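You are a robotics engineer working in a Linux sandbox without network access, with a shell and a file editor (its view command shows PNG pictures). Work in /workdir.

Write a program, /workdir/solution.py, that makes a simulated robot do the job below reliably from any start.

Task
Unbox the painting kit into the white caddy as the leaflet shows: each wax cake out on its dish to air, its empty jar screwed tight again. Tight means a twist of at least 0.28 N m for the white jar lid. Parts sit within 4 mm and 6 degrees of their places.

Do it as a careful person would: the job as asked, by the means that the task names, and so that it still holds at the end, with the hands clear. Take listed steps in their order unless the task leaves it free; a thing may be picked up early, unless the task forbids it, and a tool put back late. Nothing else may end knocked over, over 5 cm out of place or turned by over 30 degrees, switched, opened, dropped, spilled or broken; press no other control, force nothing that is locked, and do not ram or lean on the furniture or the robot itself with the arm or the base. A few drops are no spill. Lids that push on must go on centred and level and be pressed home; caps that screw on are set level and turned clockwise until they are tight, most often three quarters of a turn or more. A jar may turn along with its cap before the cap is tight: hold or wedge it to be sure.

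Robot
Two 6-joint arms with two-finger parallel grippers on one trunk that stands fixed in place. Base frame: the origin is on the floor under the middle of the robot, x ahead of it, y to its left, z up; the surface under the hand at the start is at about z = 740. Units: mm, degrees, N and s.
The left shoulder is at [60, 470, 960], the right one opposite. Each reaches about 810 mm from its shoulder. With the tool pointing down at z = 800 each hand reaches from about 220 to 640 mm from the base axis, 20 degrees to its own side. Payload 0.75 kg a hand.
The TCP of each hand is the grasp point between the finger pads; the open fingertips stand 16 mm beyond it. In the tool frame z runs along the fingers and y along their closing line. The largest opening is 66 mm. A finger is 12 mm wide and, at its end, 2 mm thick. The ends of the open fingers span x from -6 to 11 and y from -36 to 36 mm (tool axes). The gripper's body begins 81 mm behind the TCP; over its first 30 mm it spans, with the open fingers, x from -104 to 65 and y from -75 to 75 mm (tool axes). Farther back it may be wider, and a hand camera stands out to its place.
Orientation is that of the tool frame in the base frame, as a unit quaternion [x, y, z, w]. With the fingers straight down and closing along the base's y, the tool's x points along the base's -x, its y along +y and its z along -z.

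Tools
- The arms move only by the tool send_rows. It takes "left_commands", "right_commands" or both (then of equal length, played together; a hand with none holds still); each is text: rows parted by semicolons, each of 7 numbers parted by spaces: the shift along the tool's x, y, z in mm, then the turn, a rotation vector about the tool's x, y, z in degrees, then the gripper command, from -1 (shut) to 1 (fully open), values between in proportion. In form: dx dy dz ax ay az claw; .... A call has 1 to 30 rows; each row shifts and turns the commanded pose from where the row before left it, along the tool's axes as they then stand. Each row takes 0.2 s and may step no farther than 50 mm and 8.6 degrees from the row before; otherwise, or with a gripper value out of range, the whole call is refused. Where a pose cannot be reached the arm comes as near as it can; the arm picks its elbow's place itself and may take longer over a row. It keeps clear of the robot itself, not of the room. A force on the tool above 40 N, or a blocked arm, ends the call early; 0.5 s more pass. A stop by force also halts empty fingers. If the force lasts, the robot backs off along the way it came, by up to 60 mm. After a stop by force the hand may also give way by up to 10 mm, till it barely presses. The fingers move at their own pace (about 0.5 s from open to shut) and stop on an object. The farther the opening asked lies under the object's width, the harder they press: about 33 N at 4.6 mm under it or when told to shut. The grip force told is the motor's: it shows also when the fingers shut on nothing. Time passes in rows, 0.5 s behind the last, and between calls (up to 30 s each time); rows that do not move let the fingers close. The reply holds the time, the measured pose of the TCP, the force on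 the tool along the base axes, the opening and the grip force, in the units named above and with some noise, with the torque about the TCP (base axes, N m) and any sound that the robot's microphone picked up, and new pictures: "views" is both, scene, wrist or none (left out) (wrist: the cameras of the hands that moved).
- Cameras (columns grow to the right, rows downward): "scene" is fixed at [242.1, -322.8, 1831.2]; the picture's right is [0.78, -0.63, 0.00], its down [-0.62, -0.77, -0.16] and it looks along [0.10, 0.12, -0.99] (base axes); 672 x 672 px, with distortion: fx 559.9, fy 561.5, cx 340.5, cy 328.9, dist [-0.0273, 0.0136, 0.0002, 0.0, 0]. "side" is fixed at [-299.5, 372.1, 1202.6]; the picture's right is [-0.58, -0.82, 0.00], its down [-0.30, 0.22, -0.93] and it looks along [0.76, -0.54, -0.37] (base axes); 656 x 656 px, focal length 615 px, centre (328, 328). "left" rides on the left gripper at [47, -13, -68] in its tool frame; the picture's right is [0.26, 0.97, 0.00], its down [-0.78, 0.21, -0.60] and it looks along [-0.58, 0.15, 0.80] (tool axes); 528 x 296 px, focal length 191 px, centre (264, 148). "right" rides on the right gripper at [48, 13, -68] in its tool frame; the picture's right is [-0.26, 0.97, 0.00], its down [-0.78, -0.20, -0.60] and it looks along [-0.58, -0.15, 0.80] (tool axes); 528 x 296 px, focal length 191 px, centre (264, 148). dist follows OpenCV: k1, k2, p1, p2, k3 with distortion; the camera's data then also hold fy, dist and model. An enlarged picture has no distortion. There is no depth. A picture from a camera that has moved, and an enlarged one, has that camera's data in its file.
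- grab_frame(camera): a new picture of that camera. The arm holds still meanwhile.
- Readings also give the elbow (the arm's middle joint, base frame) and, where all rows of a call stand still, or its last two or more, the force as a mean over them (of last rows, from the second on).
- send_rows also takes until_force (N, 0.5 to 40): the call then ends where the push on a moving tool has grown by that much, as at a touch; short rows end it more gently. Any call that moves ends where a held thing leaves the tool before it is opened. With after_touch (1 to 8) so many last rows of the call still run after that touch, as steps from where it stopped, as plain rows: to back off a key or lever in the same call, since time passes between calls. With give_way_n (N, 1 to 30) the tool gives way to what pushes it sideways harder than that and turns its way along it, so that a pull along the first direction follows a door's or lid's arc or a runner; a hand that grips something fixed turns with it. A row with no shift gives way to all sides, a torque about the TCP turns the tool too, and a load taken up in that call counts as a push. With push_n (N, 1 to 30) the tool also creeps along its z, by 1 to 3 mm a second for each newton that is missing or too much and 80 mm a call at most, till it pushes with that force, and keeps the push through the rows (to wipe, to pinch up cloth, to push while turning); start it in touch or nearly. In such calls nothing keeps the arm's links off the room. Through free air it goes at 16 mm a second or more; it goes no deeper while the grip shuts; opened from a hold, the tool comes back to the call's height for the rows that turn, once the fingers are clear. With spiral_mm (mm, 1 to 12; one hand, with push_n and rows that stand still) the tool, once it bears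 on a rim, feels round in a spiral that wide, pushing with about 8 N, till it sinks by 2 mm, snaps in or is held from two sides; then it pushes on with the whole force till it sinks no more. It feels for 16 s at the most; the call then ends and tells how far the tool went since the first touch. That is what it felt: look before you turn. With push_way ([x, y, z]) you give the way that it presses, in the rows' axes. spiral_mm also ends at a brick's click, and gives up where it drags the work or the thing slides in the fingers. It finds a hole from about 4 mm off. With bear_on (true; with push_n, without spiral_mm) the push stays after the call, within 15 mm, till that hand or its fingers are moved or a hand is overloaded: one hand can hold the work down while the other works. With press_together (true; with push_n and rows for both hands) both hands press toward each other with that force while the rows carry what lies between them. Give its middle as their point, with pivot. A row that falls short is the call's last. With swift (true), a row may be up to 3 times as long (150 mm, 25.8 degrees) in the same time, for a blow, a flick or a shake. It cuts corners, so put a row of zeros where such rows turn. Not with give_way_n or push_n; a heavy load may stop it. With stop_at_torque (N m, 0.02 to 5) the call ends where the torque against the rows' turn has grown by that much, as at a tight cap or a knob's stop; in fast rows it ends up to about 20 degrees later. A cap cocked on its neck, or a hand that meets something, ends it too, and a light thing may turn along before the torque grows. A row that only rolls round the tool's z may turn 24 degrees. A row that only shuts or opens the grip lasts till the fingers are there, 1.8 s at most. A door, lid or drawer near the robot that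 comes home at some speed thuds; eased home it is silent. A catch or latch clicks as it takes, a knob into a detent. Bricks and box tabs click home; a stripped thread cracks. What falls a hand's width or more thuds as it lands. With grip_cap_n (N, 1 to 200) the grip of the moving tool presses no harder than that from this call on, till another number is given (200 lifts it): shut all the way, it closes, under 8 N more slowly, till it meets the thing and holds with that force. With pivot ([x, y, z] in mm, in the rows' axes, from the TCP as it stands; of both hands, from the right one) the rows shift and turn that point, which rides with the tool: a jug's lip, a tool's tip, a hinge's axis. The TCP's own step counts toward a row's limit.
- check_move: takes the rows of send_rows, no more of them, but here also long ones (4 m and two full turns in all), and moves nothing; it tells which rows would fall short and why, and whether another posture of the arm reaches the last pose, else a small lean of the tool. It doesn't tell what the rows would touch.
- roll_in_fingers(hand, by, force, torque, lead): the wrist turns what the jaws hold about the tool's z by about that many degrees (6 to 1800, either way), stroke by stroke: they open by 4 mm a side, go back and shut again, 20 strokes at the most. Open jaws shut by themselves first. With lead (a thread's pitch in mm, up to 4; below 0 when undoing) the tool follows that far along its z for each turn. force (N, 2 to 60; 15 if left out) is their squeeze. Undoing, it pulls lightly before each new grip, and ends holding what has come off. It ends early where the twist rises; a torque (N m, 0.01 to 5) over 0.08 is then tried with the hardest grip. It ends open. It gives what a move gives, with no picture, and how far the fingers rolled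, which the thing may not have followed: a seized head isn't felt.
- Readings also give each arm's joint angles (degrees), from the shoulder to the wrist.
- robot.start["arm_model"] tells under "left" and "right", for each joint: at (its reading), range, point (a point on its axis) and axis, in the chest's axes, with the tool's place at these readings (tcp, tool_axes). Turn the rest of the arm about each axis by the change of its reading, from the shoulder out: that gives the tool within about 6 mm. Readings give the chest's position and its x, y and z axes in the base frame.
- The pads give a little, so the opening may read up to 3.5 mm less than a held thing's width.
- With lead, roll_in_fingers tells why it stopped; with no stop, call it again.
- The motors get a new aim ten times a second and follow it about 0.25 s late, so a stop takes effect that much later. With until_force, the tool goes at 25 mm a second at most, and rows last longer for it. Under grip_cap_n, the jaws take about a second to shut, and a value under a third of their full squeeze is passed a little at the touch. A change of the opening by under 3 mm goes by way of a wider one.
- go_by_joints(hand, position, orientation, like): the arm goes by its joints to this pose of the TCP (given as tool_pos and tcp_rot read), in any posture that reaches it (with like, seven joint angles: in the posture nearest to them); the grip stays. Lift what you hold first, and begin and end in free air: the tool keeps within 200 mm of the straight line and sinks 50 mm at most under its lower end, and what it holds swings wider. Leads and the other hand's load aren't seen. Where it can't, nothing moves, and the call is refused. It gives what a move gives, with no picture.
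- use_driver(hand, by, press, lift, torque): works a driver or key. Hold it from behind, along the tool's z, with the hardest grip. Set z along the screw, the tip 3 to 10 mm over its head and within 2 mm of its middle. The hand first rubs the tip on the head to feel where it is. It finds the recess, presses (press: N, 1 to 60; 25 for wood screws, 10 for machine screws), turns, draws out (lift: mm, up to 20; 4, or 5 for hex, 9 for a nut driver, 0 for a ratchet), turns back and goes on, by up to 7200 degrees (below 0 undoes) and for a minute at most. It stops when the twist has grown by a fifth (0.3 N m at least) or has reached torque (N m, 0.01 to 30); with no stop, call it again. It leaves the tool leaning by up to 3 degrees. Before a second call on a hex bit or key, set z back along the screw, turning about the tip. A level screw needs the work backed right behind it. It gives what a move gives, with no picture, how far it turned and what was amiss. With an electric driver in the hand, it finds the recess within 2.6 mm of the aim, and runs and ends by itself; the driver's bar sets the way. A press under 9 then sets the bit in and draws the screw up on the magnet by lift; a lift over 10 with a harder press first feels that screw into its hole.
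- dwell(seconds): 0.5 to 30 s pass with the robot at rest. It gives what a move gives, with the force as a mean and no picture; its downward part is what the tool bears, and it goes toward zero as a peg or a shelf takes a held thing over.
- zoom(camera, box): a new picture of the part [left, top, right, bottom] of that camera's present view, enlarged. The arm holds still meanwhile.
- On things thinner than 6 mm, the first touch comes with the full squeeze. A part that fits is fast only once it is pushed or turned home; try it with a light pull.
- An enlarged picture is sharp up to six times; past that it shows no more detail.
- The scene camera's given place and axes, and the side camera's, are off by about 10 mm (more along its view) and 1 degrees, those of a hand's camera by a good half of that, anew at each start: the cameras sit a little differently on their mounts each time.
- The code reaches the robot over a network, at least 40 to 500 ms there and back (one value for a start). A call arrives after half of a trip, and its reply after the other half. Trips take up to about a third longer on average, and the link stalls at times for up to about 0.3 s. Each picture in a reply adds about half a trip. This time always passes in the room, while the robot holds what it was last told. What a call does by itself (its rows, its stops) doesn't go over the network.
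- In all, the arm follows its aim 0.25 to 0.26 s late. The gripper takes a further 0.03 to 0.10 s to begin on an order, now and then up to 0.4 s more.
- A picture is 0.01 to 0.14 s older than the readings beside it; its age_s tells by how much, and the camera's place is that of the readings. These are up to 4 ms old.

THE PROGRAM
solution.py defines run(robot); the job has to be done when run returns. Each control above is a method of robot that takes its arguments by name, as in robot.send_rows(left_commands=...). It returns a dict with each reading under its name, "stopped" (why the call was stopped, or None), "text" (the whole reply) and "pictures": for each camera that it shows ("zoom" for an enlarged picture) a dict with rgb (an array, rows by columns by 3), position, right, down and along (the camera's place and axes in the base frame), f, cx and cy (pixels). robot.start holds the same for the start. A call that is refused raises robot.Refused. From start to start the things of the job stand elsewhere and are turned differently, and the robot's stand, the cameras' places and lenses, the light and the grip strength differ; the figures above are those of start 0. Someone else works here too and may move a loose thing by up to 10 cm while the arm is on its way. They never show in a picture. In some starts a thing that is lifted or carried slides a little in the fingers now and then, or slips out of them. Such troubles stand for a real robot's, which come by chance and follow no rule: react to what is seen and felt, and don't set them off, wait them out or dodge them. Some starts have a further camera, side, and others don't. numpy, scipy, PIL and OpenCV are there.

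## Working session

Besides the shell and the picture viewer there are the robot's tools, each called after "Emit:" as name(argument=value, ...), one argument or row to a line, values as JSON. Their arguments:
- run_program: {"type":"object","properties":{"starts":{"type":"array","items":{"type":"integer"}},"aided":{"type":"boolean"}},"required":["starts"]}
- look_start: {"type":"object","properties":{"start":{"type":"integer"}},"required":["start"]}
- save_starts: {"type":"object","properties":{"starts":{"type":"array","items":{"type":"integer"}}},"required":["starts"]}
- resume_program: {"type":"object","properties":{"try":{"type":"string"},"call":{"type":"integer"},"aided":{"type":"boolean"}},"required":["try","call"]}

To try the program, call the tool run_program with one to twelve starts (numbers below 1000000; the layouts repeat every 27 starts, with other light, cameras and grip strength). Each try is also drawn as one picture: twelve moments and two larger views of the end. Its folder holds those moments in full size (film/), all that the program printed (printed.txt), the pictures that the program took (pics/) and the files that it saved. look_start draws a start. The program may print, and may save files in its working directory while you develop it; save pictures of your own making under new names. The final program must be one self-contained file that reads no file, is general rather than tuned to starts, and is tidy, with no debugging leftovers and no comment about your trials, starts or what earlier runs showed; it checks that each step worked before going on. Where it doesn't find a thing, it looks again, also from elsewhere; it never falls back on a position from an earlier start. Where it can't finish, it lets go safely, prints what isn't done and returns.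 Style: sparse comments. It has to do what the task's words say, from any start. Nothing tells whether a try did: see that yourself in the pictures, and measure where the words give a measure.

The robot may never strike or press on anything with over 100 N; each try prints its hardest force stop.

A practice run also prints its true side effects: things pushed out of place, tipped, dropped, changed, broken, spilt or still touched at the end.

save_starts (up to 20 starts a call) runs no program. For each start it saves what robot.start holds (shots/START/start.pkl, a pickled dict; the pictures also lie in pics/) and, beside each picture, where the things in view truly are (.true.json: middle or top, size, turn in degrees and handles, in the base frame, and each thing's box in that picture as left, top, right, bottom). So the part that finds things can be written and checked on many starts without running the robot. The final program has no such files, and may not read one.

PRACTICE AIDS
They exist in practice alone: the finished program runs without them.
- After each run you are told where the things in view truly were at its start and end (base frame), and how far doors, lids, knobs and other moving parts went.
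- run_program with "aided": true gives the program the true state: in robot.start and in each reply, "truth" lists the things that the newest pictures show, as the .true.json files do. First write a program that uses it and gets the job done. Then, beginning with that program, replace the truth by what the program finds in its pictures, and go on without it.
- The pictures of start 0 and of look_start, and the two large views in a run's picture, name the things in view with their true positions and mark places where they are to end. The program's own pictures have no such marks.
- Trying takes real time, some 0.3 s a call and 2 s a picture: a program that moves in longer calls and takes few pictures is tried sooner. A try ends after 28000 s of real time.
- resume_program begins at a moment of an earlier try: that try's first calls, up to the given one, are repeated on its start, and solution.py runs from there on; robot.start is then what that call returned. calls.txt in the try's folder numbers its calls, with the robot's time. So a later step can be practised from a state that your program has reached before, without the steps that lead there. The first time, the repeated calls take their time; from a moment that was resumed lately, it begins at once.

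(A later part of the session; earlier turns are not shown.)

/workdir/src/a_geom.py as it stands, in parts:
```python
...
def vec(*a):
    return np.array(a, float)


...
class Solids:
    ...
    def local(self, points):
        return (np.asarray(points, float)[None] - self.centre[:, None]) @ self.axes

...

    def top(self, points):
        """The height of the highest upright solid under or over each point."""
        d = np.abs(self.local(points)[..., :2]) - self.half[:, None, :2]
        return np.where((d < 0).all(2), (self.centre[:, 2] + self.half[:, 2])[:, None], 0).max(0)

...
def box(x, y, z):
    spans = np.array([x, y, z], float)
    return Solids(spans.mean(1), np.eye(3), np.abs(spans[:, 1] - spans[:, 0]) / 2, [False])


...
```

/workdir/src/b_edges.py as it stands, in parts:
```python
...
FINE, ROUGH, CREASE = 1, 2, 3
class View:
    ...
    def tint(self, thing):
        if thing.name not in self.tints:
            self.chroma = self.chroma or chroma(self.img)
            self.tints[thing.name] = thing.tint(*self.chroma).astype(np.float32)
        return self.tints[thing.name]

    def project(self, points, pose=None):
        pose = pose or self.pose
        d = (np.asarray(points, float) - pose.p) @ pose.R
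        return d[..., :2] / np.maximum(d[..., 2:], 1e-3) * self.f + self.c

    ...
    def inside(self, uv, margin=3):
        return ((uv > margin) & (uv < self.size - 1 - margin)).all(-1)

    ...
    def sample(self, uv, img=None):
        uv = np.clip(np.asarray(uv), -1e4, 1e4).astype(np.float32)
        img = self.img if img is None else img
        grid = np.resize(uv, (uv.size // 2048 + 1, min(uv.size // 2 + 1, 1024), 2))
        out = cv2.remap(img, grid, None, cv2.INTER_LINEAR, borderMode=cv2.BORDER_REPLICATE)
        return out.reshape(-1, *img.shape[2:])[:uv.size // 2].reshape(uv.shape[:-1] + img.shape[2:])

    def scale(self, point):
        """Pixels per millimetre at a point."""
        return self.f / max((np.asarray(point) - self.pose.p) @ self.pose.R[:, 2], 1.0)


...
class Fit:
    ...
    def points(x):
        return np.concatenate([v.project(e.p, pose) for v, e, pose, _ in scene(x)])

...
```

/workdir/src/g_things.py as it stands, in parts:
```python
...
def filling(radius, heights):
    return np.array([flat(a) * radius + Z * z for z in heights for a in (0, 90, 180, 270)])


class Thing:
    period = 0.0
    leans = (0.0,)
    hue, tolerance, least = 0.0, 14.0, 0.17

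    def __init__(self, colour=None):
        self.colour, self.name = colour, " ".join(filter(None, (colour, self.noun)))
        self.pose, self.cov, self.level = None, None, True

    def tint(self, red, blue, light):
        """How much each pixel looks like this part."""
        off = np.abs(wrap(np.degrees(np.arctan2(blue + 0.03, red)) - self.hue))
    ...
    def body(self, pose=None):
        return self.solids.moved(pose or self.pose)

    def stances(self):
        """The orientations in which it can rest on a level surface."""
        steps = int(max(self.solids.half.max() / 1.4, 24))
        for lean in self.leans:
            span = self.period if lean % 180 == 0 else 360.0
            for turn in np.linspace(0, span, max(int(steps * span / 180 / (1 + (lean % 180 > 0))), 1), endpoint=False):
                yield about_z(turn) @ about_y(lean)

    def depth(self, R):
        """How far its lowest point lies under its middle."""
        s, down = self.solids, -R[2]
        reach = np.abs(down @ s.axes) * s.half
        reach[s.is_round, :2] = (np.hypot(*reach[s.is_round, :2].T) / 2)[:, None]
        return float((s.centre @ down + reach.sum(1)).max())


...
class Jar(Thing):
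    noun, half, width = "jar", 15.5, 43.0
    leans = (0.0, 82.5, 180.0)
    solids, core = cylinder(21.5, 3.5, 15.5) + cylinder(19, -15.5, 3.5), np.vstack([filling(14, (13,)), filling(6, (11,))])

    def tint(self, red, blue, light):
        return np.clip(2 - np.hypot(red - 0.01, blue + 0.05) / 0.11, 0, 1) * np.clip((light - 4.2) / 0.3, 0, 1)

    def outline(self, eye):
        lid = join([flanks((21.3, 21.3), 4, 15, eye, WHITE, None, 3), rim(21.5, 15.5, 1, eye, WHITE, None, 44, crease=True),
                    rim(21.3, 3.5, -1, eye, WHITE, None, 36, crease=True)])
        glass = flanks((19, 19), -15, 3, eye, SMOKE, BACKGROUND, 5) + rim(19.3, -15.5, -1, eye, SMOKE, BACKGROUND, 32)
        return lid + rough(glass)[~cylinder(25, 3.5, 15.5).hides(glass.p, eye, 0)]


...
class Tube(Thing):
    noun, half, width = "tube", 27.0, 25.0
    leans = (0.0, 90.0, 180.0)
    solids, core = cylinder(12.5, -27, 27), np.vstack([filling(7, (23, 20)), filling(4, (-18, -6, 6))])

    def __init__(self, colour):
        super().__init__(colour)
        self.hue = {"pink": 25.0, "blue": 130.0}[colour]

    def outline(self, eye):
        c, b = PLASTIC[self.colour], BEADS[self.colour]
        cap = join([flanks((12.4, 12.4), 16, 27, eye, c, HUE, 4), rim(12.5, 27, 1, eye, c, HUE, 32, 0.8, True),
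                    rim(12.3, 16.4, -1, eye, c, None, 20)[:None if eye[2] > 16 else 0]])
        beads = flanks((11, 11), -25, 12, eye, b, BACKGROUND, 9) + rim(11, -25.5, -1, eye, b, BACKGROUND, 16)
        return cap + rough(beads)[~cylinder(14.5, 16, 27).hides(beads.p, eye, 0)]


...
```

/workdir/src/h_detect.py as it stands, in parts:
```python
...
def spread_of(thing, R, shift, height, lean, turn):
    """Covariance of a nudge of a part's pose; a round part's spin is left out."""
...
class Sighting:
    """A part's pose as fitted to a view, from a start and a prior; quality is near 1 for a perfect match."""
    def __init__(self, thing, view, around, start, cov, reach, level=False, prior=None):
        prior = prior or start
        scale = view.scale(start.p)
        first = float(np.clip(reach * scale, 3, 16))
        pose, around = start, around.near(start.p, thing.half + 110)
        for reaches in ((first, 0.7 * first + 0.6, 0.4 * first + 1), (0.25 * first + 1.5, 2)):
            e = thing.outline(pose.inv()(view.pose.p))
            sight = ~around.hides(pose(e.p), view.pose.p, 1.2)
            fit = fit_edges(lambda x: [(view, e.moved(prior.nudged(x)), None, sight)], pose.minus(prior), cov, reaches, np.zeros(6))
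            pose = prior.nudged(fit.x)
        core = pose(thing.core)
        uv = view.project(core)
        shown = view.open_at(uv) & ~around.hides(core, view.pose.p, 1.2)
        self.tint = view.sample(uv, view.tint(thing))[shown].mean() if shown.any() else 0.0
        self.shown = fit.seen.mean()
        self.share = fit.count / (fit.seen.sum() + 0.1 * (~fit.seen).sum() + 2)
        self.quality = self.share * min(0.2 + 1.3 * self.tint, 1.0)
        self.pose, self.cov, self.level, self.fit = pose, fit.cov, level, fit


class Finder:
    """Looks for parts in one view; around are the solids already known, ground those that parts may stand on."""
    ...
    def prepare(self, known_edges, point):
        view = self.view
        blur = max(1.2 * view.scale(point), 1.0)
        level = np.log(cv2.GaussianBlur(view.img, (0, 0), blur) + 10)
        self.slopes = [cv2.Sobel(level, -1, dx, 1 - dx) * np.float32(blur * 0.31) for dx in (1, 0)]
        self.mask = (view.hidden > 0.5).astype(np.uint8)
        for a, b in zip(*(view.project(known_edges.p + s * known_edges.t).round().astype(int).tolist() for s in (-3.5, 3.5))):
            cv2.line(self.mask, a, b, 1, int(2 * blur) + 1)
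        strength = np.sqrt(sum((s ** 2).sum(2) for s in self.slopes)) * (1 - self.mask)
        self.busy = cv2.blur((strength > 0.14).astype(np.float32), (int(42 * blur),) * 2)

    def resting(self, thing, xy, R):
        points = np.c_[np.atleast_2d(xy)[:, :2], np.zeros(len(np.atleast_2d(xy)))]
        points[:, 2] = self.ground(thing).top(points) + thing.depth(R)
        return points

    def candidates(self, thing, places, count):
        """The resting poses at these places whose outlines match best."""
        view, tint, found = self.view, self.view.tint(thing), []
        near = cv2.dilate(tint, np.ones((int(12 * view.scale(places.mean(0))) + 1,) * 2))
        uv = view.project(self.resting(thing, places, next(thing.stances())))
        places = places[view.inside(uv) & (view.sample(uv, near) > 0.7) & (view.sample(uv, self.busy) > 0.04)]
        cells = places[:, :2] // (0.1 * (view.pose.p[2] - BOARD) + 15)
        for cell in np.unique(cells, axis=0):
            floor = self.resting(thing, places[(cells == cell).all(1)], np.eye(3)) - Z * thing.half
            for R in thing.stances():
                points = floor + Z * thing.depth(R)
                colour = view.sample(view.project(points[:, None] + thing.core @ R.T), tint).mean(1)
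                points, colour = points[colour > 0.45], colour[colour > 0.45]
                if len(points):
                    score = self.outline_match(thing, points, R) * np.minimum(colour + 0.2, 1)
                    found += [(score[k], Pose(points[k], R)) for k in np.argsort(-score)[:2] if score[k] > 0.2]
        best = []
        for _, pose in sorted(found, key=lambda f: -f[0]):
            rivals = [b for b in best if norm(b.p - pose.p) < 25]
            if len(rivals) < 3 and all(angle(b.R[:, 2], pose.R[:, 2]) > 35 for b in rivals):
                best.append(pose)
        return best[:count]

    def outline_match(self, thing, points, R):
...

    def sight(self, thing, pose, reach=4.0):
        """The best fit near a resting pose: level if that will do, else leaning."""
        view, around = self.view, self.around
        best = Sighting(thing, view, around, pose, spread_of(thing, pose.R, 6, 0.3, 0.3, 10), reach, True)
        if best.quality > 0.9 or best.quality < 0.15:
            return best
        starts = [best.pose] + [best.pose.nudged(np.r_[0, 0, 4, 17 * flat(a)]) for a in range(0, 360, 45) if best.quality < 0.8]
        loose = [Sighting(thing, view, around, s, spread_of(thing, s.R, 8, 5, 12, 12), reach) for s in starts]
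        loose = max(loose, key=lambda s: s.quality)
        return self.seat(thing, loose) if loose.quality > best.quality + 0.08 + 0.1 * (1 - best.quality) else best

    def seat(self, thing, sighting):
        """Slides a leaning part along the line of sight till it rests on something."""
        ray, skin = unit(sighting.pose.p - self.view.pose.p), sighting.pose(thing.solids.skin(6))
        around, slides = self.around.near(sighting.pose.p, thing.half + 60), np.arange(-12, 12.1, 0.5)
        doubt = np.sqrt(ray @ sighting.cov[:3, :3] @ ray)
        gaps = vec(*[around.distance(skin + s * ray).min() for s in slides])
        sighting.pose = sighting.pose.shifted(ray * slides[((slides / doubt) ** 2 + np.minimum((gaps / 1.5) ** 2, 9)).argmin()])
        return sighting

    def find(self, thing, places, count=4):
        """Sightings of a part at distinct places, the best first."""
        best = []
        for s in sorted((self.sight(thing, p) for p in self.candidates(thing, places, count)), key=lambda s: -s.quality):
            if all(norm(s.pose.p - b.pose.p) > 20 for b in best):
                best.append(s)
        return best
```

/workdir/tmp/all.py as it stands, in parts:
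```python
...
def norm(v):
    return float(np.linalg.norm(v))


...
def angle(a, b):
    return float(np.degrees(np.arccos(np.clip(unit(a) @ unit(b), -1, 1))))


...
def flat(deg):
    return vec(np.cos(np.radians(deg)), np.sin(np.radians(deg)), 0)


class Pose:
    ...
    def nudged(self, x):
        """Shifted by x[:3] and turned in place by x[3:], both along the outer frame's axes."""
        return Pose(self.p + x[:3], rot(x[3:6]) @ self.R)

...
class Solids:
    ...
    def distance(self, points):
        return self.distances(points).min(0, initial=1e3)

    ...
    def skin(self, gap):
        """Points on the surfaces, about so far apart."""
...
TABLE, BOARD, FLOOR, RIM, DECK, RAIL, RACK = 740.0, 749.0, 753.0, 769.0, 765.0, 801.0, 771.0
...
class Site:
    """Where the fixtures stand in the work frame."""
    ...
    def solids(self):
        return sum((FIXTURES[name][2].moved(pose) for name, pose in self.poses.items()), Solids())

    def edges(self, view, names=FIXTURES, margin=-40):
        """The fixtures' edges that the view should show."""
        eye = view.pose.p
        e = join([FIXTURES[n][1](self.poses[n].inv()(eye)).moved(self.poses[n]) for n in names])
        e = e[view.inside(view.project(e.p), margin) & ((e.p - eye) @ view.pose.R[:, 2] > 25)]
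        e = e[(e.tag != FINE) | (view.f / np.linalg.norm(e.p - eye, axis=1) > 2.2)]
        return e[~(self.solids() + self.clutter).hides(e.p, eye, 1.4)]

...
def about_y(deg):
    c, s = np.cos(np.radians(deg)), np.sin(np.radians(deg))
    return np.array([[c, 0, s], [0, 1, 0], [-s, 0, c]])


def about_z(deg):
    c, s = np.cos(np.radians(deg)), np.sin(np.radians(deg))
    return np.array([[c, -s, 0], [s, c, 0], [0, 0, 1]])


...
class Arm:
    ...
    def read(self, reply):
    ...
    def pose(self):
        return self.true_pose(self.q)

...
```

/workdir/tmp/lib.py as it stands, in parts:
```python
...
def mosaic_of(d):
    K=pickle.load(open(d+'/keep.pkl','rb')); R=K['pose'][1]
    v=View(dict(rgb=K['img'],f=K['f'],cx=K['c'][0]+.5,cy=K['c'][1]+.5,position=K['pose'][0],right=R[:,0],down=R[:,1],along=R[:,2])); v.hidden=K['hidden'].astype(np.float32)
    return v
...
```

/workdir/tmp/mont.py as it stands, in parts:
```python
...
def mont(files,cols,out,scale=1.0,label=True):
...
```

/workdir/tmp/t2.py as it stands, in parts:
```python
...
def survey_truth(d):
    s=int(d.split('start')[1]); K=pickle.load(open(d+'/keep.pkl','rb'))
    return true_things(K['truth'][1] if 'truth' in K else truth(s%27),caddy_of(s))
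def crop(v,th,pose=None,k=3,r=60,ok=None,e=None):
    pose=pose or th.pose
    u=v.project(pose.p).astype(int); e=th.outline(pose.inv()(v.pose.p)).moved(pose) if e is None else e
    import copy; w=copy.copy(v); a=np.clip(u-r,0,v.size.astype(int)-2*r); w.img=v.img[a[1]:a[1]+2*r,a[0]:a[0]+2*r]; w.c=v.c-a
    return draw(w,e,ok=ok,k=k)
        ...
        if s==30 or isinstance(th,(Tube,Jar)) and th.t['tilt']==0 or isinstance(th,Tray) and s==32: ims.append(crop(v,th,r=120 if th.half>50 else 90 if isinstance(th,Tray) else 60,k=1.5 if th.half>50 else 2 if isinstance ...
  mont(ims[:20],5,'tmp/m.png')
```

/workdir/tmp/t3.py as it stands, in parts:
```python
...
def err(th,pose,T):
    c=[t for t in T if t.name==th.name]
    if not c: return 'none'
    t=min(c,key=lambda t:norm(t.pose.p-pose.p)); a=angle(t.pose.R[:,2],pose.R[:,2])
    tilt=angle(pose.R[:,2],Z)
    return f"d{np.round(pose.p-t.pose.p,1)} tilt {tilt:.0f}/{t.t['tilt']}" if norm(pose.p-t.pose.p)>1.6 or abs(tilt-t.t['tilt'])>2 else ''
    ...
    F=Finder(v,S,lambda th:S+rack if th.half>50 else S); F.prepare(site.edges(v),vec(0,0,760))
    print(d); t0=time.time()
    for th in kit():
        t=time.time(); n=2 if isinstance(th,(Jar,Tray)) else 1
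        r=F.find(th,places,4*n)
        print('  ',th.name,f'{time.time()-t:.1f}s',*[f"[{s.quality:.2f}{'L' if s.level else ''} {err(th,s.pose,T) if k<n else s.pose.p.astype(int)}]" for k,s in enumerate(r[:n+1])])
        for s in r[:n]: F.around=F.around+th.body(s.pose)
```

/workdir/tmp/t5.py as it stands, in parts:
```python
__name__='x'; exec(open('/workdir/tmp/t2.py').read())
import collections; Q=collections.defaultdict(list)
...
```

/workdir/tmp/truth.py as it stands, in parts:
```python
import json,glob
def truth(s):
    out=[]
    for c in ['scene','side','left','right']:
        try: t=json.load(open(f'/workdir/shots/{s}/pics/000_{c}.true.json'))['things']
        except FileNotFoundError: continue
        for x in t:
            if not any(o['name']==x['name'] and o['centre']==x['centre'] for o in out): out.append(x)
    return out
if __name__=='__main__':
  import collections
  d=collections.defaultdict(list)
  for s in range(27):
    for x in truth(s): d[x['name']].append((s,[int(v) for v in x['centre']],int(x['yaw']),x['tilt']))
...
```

```bash
cd /workdir && python3 - <<'E'
p='/workdir/src/g_things.py'; s=open(p).read()
a=s.index('    def stances'); b=s.index('    def depth')
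s=s[:a]+'''    def stances(self):
        """Orientations in which it can rest, each with whether that is on a level surface."""
        for lean in self.leans + self.props:
            span = self.period if lean % 180 == 0 else 360.0
            sweep = np.radians(span) * self.solids.half.max() * (abs(np.sin(np.radians(lean))) if lean % 180 else 1)
            for turn in np.linspace(0, span, int(max(sweep, 2 * span / 360 * self.half * np.pi * (lean == 90)) / 4.2) + 1, endpoint=False):
                yield about_z(turn) @ about_y(lean), lean in self.leans

'''+s[b:]
s=s.replace('    leans = (0.0,)\n','    leans, props = (0.0,), ()\n').replace('leans = (0.0, 82.5, 180.0)','leans, props = (0.0, 82.5, 180.0), (20.0,)')
s=s.replace('np.vstack([filling(7, (23, 20)), filling(4, (-18, -6, 6))])','np.vstack([filling(9, (24, 21)), filling(5, (22,)), filling(4, (-8,))])')
open(p,'w').write(s)
p='/workdir/src/h_detect.py'; s=open(p).read()
s=s.replace('''        strength = np.sqrt(sum((s ** 2).sum(2) for s in self.slopes)) * (1 - self.mask)
        self.busy = cv2.blur((strength > 0.14).astype(np.float32), (int(42 * blur),) * 2)
''','''        self.sharp = np.sqrt(sum((s ** 2).sum(2) for s in self.slopes)) > 0.14

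    def add(self, body):
        """Takes a part as found, so that its outline is not mistaken for another."""
        self.around = self.around + body
        for k in range(len(body.half)):
            hull = cv2.convexHull(self.view.project(body[k:k + 1].skin(8)).round().clip(-5000, 5000).astype(np.int32))
            cv2.fillConvexPoly(self.mask, hull, 1)
            cv2.polylines(self.mask, [hull], True, 1, 5)
''')
s=s.replace('''        near = cv2.dilate(tint, np.ones((int(12 * view.scale(places.mean(0))) + 1,) * 2))
        uv = view.project(self.resting(thing, places, next(thing.stances())))
        places = places[view.inside(uv) & (view.sample(uv, near) > 0.7) & (view.sample(uv, self.busy) > 0.04)]
''','''        size = int(40 * view.scale(places.mean(0))) + 1
        busy = cv2.blur((self.sharp & (self.mask == 0)).astype(np.float32), (size, size))
        near = cv2.dilate(tint * (1 - self.mask), np.ones((size // 2 + 1,) * 2))
        uv = view.project(self.resting(thing, places, next(thing.stances())[0]))
        places = places[view.inside(uv) & (view.sample(uv, near) > 0.7) & (view.sample(uv, busy) > 0.05)]
''')
s=s.replace('for R in thing.stances():','for R, level in thing.stances():').replace('(score[k], Pose(points[k], R)) for','(score[k], Pose(points[k], R), level) for')
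s=s.replace('''        for _, pose in sorted(found, key=lambda f: -f[0]):
            rivals = [b for b in best if norm(b.p - pose.p) < 25]
            if len(rivals) < 3 and all(angle(b.R[:, 2], pose.R[:, 2]) > 35 for b in rivals):
                best.append(pose)
        return best[:count]''','''        for _, pose, level in sorted(found, key=lambda f: -f[0]):
            rivals = [b for b, _ in best if norm(b.p - pose.p) < 25]
            if len(rivals) < 3 and all(angle(b.R[:, 2], pose.R[:, 2]) > 15 or norm(b.p - pose.p) > 8 for b in rivals):
                best.append((pose, level))
                if len(best) == count:
                    break
        return best''')
a=s.index('    def sight('); b=s.index('    def seat')
s=s[:a]+'''    def sight(self, thing, pose, level, reach=4.0):
        """The best fit near a resting pose: level if that will do, else leaning."""
        view, around = self.view, self.around
        first = Sighting(thing, view, around, pose, spread_of(thing, pose.R, 6, 0.3, 0.3, 10), reach, level)
        if level and not 0.2 < first.quality < 0.8:
            return first
        starts = [first.pose] + [first.pose.nudged(np.r_[0, 0, 4, 17 * flat(a)]) for a in range(0, 360, 60) if level and thing.leans[0] == 0]
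        loose = max((Sighting(thing, view, around, s, spread_of(thing, s.R, 8, 5, 12, 12), reach) for s in starts), key=lambda s: s.quality)
        loose.quality -= 0.1
        return self.seat(thing, loose) if not level or loose.quality > first.quality + 0.05 else first

'''+s[b:]
s=s.replace('''self.sight(thing, p) for p in self''','''self.sight(thing, *c) for c in self''')
s=s.replace('''            if all(norm(s.pose.p - b.pose.p) > 20 for b in best):''','''            inside = self.around.distance(s.pose(thing.solids.centre)).min() < -1
            if not inside and all(norm(s.pose.p - b.pose.p) > 25 for b in best):''')
open(p,'w').write(s)
E
sed -i 's/F.around=F.around+th.body(s.pose)/F.add(th.body(s.pose))/; s/r=F.find(th,places,4\*n)/r=F.find(th,places,5*n)/' tmp/t3.py
python3 - <<'E'
p='/workdir/tmp/t3.py'; s=open(p).read()
s=s.replace("print(d); t0","print(d[-7:],end=' '); t0").replace("print('  ',th.name,f'{time.time()-t:.1f}s',*[","print(th.name[0]+th.noun.split()[-1],*[").replace("for k,s in enumerate(r[:n+1])])","for k,s in enumerate(r[:n+1]) if k<n or s.quality>0.55],end=' ')").replace("F.add(th.body(s.pose))","F.add(th.body(s.pose))\n    print(f'{time.time()-t0:.0f}s')").replace("""f"[{s.quality:.2f}{'L' if s.level else ''} {err(th,s.pose,T) if k<n else s.pose.p.astype(int)}]" """,'''f"{s.quality*100:.0f}{'' if s.level else '*'}{err(th,s.pose,T) if k<n else s.pose.p.astype(int)}" ''')
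open(p,'w').write(s)
E
(python3 tmp/t3.py runs/011* runs/012_start{29,30,31,32,34} > tmp/o1.txt &  python3 tmp/t3.py runs/012_start{35,36,37,39,42,43,45} > tmp/o2.txt; wait); cat tmp/o1.txt tmp/o2.txt
```

```text
start27 ltray 94 81*d[-2.1 -3.2  4.2] tilt 5/0 pcake 96 bcake 93 ptube 83 btube 78 ppen 91 57[ -90 -227  759] bpen 87 56[ -90 -339  759] ttweezers 63 jjar 92 84* 30s
start28 ltray 65 62 pcake 87 bcake 91 ptube 72 btube 89 ppen 94 60[ -96 -234  759] bpen 96 60[ -97 -346  759] ttweezers 94 jjar 87*d[-1.1 -0.2  2.3] tilt 6/0 70*d[-2.4  5.2 -1.8] tilt 6/16 61*[208  -2 761] 30s
start29 ltray 81*d[-0.9 -2.   7.8] tilt 13/0 81*d[-0.6  1.2  5.1] tilt 14/0 pcake 91 bcake ptube 74 btube 87 ppen 94 bpen 94 ttweezers 92 jjar 97 91 29s
start30 ltray 92 90 pcake 88 58*[ 150 -378  750] bcake 96 ptube 94 btube 83 ppen 97 bpen 97 ttweezers 46d[103.8 722.3 -31.5] tilt 90/90 jjar 94 87 30s
start31 ltray 87 72*d[-1.3 -1.9 -0.1] tilt 16/17 pcake 66*d[0.5 0.  1. ] tilt 6/0 bcake 95 ptube 81 btube ppen 94 bpen 96 ttweezers 84 jjar 90 83* 58[-100 -308  773] 27s
start32 ltray 83 81d[ 0.  -1.7 -0. ] tilt 0/0 pcake 82 bcake 89 ptube 81 btube 71 ppen 91 55[ -90 -236  759] bpen 87 ttweezers 94 jjar 91 90 58*[119 452 762] 33s
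start34 ltray 90 86 pcake 96 bcake 96 ptube 85d[ 3.4 -2.3 -9. ] tilt 0/0 btube 73 ppen 92 bpen 87 ttweezers 86 jjar 90 82* 34s
start35 ltray 90 75 pcake 95 bcake 95 ptube 72 btube 93 ppen 96 59[ -99 -233  759] bpen 97 59[ -99 -344  759] ttweezers 97 jjar 87*d[-0.6  1.1  2.9] tilt 6/0 85* 28s
start36 ltray 90 88 pcake 95 56*[ 163 -263  750] bcake 80 ptube 83 btube 84 ppen 97 bpen 97 ttweezers 89 jjar 85* 84 26s
start37 ltray 83*d[-0.3  0.2  6.5] tilt 14/0 81*d[ 0.3 -0.1  4.4] tilt 11/10 pcake 96 bcake 95 ptube 87 btube 94 ppen 96 bpen 93 67[ -96 -345  759] ttweezers 95 jjar 90d[ -83.8 -424.3    4.1] tilt 0/20 83* 31s
start39 ltray 87 86 pcake 96 bcake 95 ptube 84*d[2.2 0.  1. ] tilt 5/0 btube 74 ppen 92 bpen 89 ttweezers 86 jjar 86 80* 28s
start42 ltray 74 71 pcake 68 bcake 89 ptube 92 btube 73 ppen 90 bpen 86 ttweezers 81 jjar 88 83* 32s
start43 ltray 98 77* pcake 96 bcake 96 ptube 77 btube 59*d[-0.6  0.2 -1.3] tilt 74/72 ppen 97 67[-101 -229  759] bpen 96 ttweezers 97 jjar 92 87 58[ 213 -184  760] 32s
start45 ltray 80*d[-0.7 -0.4  2. ] tilt 2/0 74 pcake 64d[227.7 140.2 -17. ] tilt 0/0 bcake 80 ptube 84 btube 83 ppen 93 bpen 94 ttweezers 92 jjar 96 91 57[202 -63 755] 34s
```

```bash
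cd /workdir && python3 - <<'E'
p='/workdir/src/a_geom.py'; s=open(p).read()
s=s.replace('''    def top(self, points):
        """The height of the highest upright solid under or over each point."""
        d = np.abs(self.local(points)[..., :2]) - self.half[:, None, :2]
        return np.where((d < 0).all(2)''','''    def top(self, points, grow=0.0):
        """The height of the highest upright solid under or over each point."""
        d = np.abs(self.local(points)[..., :2]) - self.half[:, None, :2]
        return np.where((d < grow).all(2)''')
open(p,'w').write(s)
p='/workdir/src/h_detect.py'; s=open(p).read()
s=s.replace('.top(points) + thing','.top(points, 4) + thing')
s=s.replace('''        self.share = fit.count / (fit.seen.sum() + 0.1 * (~fit.seen).sum() + 2)
''','''        weight = np.where(fit.tags == ROUGH, 0.35, 1.0)
        self.share = weight @ fit.found / (weight @ (0.1 + 0.9 * fit.seen) + 1.5)
''')
s=s.replace('''            inside = self.around.distance(s.pose(thing.solids.centre)).min() < -1
            if not inside and all(''','''            if all(''')
s=s.replace('''        best = []
        for s in sorted((self.sight(thing, *c) for c in self.candidates(thing, places, count)), key=lambda s: -s.quality):
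''','''        best, found, skin = [], [self.sight(thing, *c) for c in self.candidates(thing, places, count)], thing.solids.skin(4)
        for s in found:
            s.quality -= min(0.8 * (self.around.distance(s.pose(skin)) < -1.1).mean(), 0.25)
        for s in sorted(found, key=lambda s: -s.quality):
''')
open(p,'w').write(s)
E
cat > tmp/t6.py <<'E'
__name__='x'; exec(open('/workdir/tmp/t2.py').read())
places=np.mgrid[-215:215:2.5,-470:470:2.5,BOARD:BOARD+1].reshape(3,-1).T
ims=[]
for s,name in [a.split(':') for a in sys.argv[1:]]:
    d=glob.glob(f'runs/*_start{s}')[-1]; v=mosaic_of(d); T=survey_truth(d); site=Site(); S=site.solids(); rack=box((-92,-10),(-282-77,-282+77),(753,771))
    F=Finder(v,S,lambda th:S+rack if th.half>50 else S); F.prepare(site.edges(v),vec(0,0,760))
    th=[t for t in T if name in t.name][0]
    print(s,name,th.pose.p,'match',F.outline_match(th,th.pose.p[None],th.pose.R),'tint',v.sample(v.project(th.pose(th.core)),v.tint(th)).mean())
    for p,l in F.candidates(th,places,5): x=F.sight(th,p,l); print('  ',p.p,p.R[:,2],F.outline_match(th,p.p[None],p.R),round(x.quality,2),x.pose.p)
    ims.append(crop(v,th,r=120,k=2))
mont(ims,4,'tmp/m.png')
E
python3 tmp/t6.py 30:tweez "31:blue tube" "45:pink wax" 27:tweez
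```

```text
30 tweez [ -43. -282.  774.] match [0.53] tint 1.0
   [ -50.  -235.   773.5] [-1.  0.  0.] [0.74] 0.47 [ -48.38 -235.54  773.5 ]
   [ -47.5 -345.   773.5] [1. 0. 0.] [0.64] 0.42 [ -45.8  -342.44  773.5 ]
   [ -47.5 -235.   773.5] [1. 0. 0.] [0.72] 0.52 [ -45.83 -236.4   773.5 ]
   [ 60.  440.  742.5] [-1.  0.  0.] [0.63] 0.46 [ 60.76 440.3  742.5 ]
   [117.5 440.  742.5] [-1.  0.  0.] [0.58] 0.43 [116.07 440.38 742.5 ]
31 blue tube [ -17. -190.  780.] match [0.8] tint 0.3274627
   [-110.   217.5  780. ] [0. 0. 1.] [0.56] 0.41 [-110.21  217.13  780.  ]
   [-115.   217.5  765.5] [0.61 0.8  0.  ] [0.31] 0.39 [-113.95  217.09  765.5 ]
   [-107.5  215.   765.5] [0.19 0.98 0.  ] [0.3] 0.4 [-107.65  215.05  765.5 ]
   [-117.5  237.5  765.5] [ 0.9  -0.44  0.  ] [0.25] 0.37 [-120.18  237.55  771.06]
   [ -95.  -332.5  798. ] [0. 0. 1.] [0.27] 0.14 [ -95.59 -332.94  798.  ]
45 pink wax [-105.  330.  762.] match [0.69] tint 0.71219504
   [-105.  330.  758.] [0. 0. 1.] [0.73] 0.91 [-104.21  330.93  758.  ]
   [  97.5 -272.5  758. ] [0. 0. 1.] [0.54] 0.53 [  97.41 -271.13  758.  ]
   [  80.  -257.5  758. ] [0. 0. 1.] [0.51] 0.41 [  78.64 -257.41  763.25]
   [125.  467.5 745. ] [0. 0. 1.] [0.37] 0.59 [122.73 470.15 745.  ]
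   [115. 465. 745.] [0. 0. 1.] [0.33] 0.38 [118.25 464.46 745.  ]
27 tweez [ -43. -282.  774.] match [0.61] tint 1.0
   [ 60.  440.  742.5] [-1.  0.  0.] [0.63] 0.45 [ 60.21 440.48 742.5 ]
   [ -42.5 -282.5  773.5] [-1.  0.  0.] [0.6] 0.64 [ -42.86 -282.03  773.5 ]
   [ -50.  -235.   773.5] [-1.  0.  0.] [0.59] 0.41 [ -50.56 -233.86  774.78]
   [ -22.5 -270.   773.5] [-0.03 -1.    0.  ] [0.57] 0.3 [ -21.61 -271.46  773.5 ]
   [ 80.  440.  742.5] [1. 0. 0.] [0.57] 0.43 [ 79.32 440.18 742.5 ]
```

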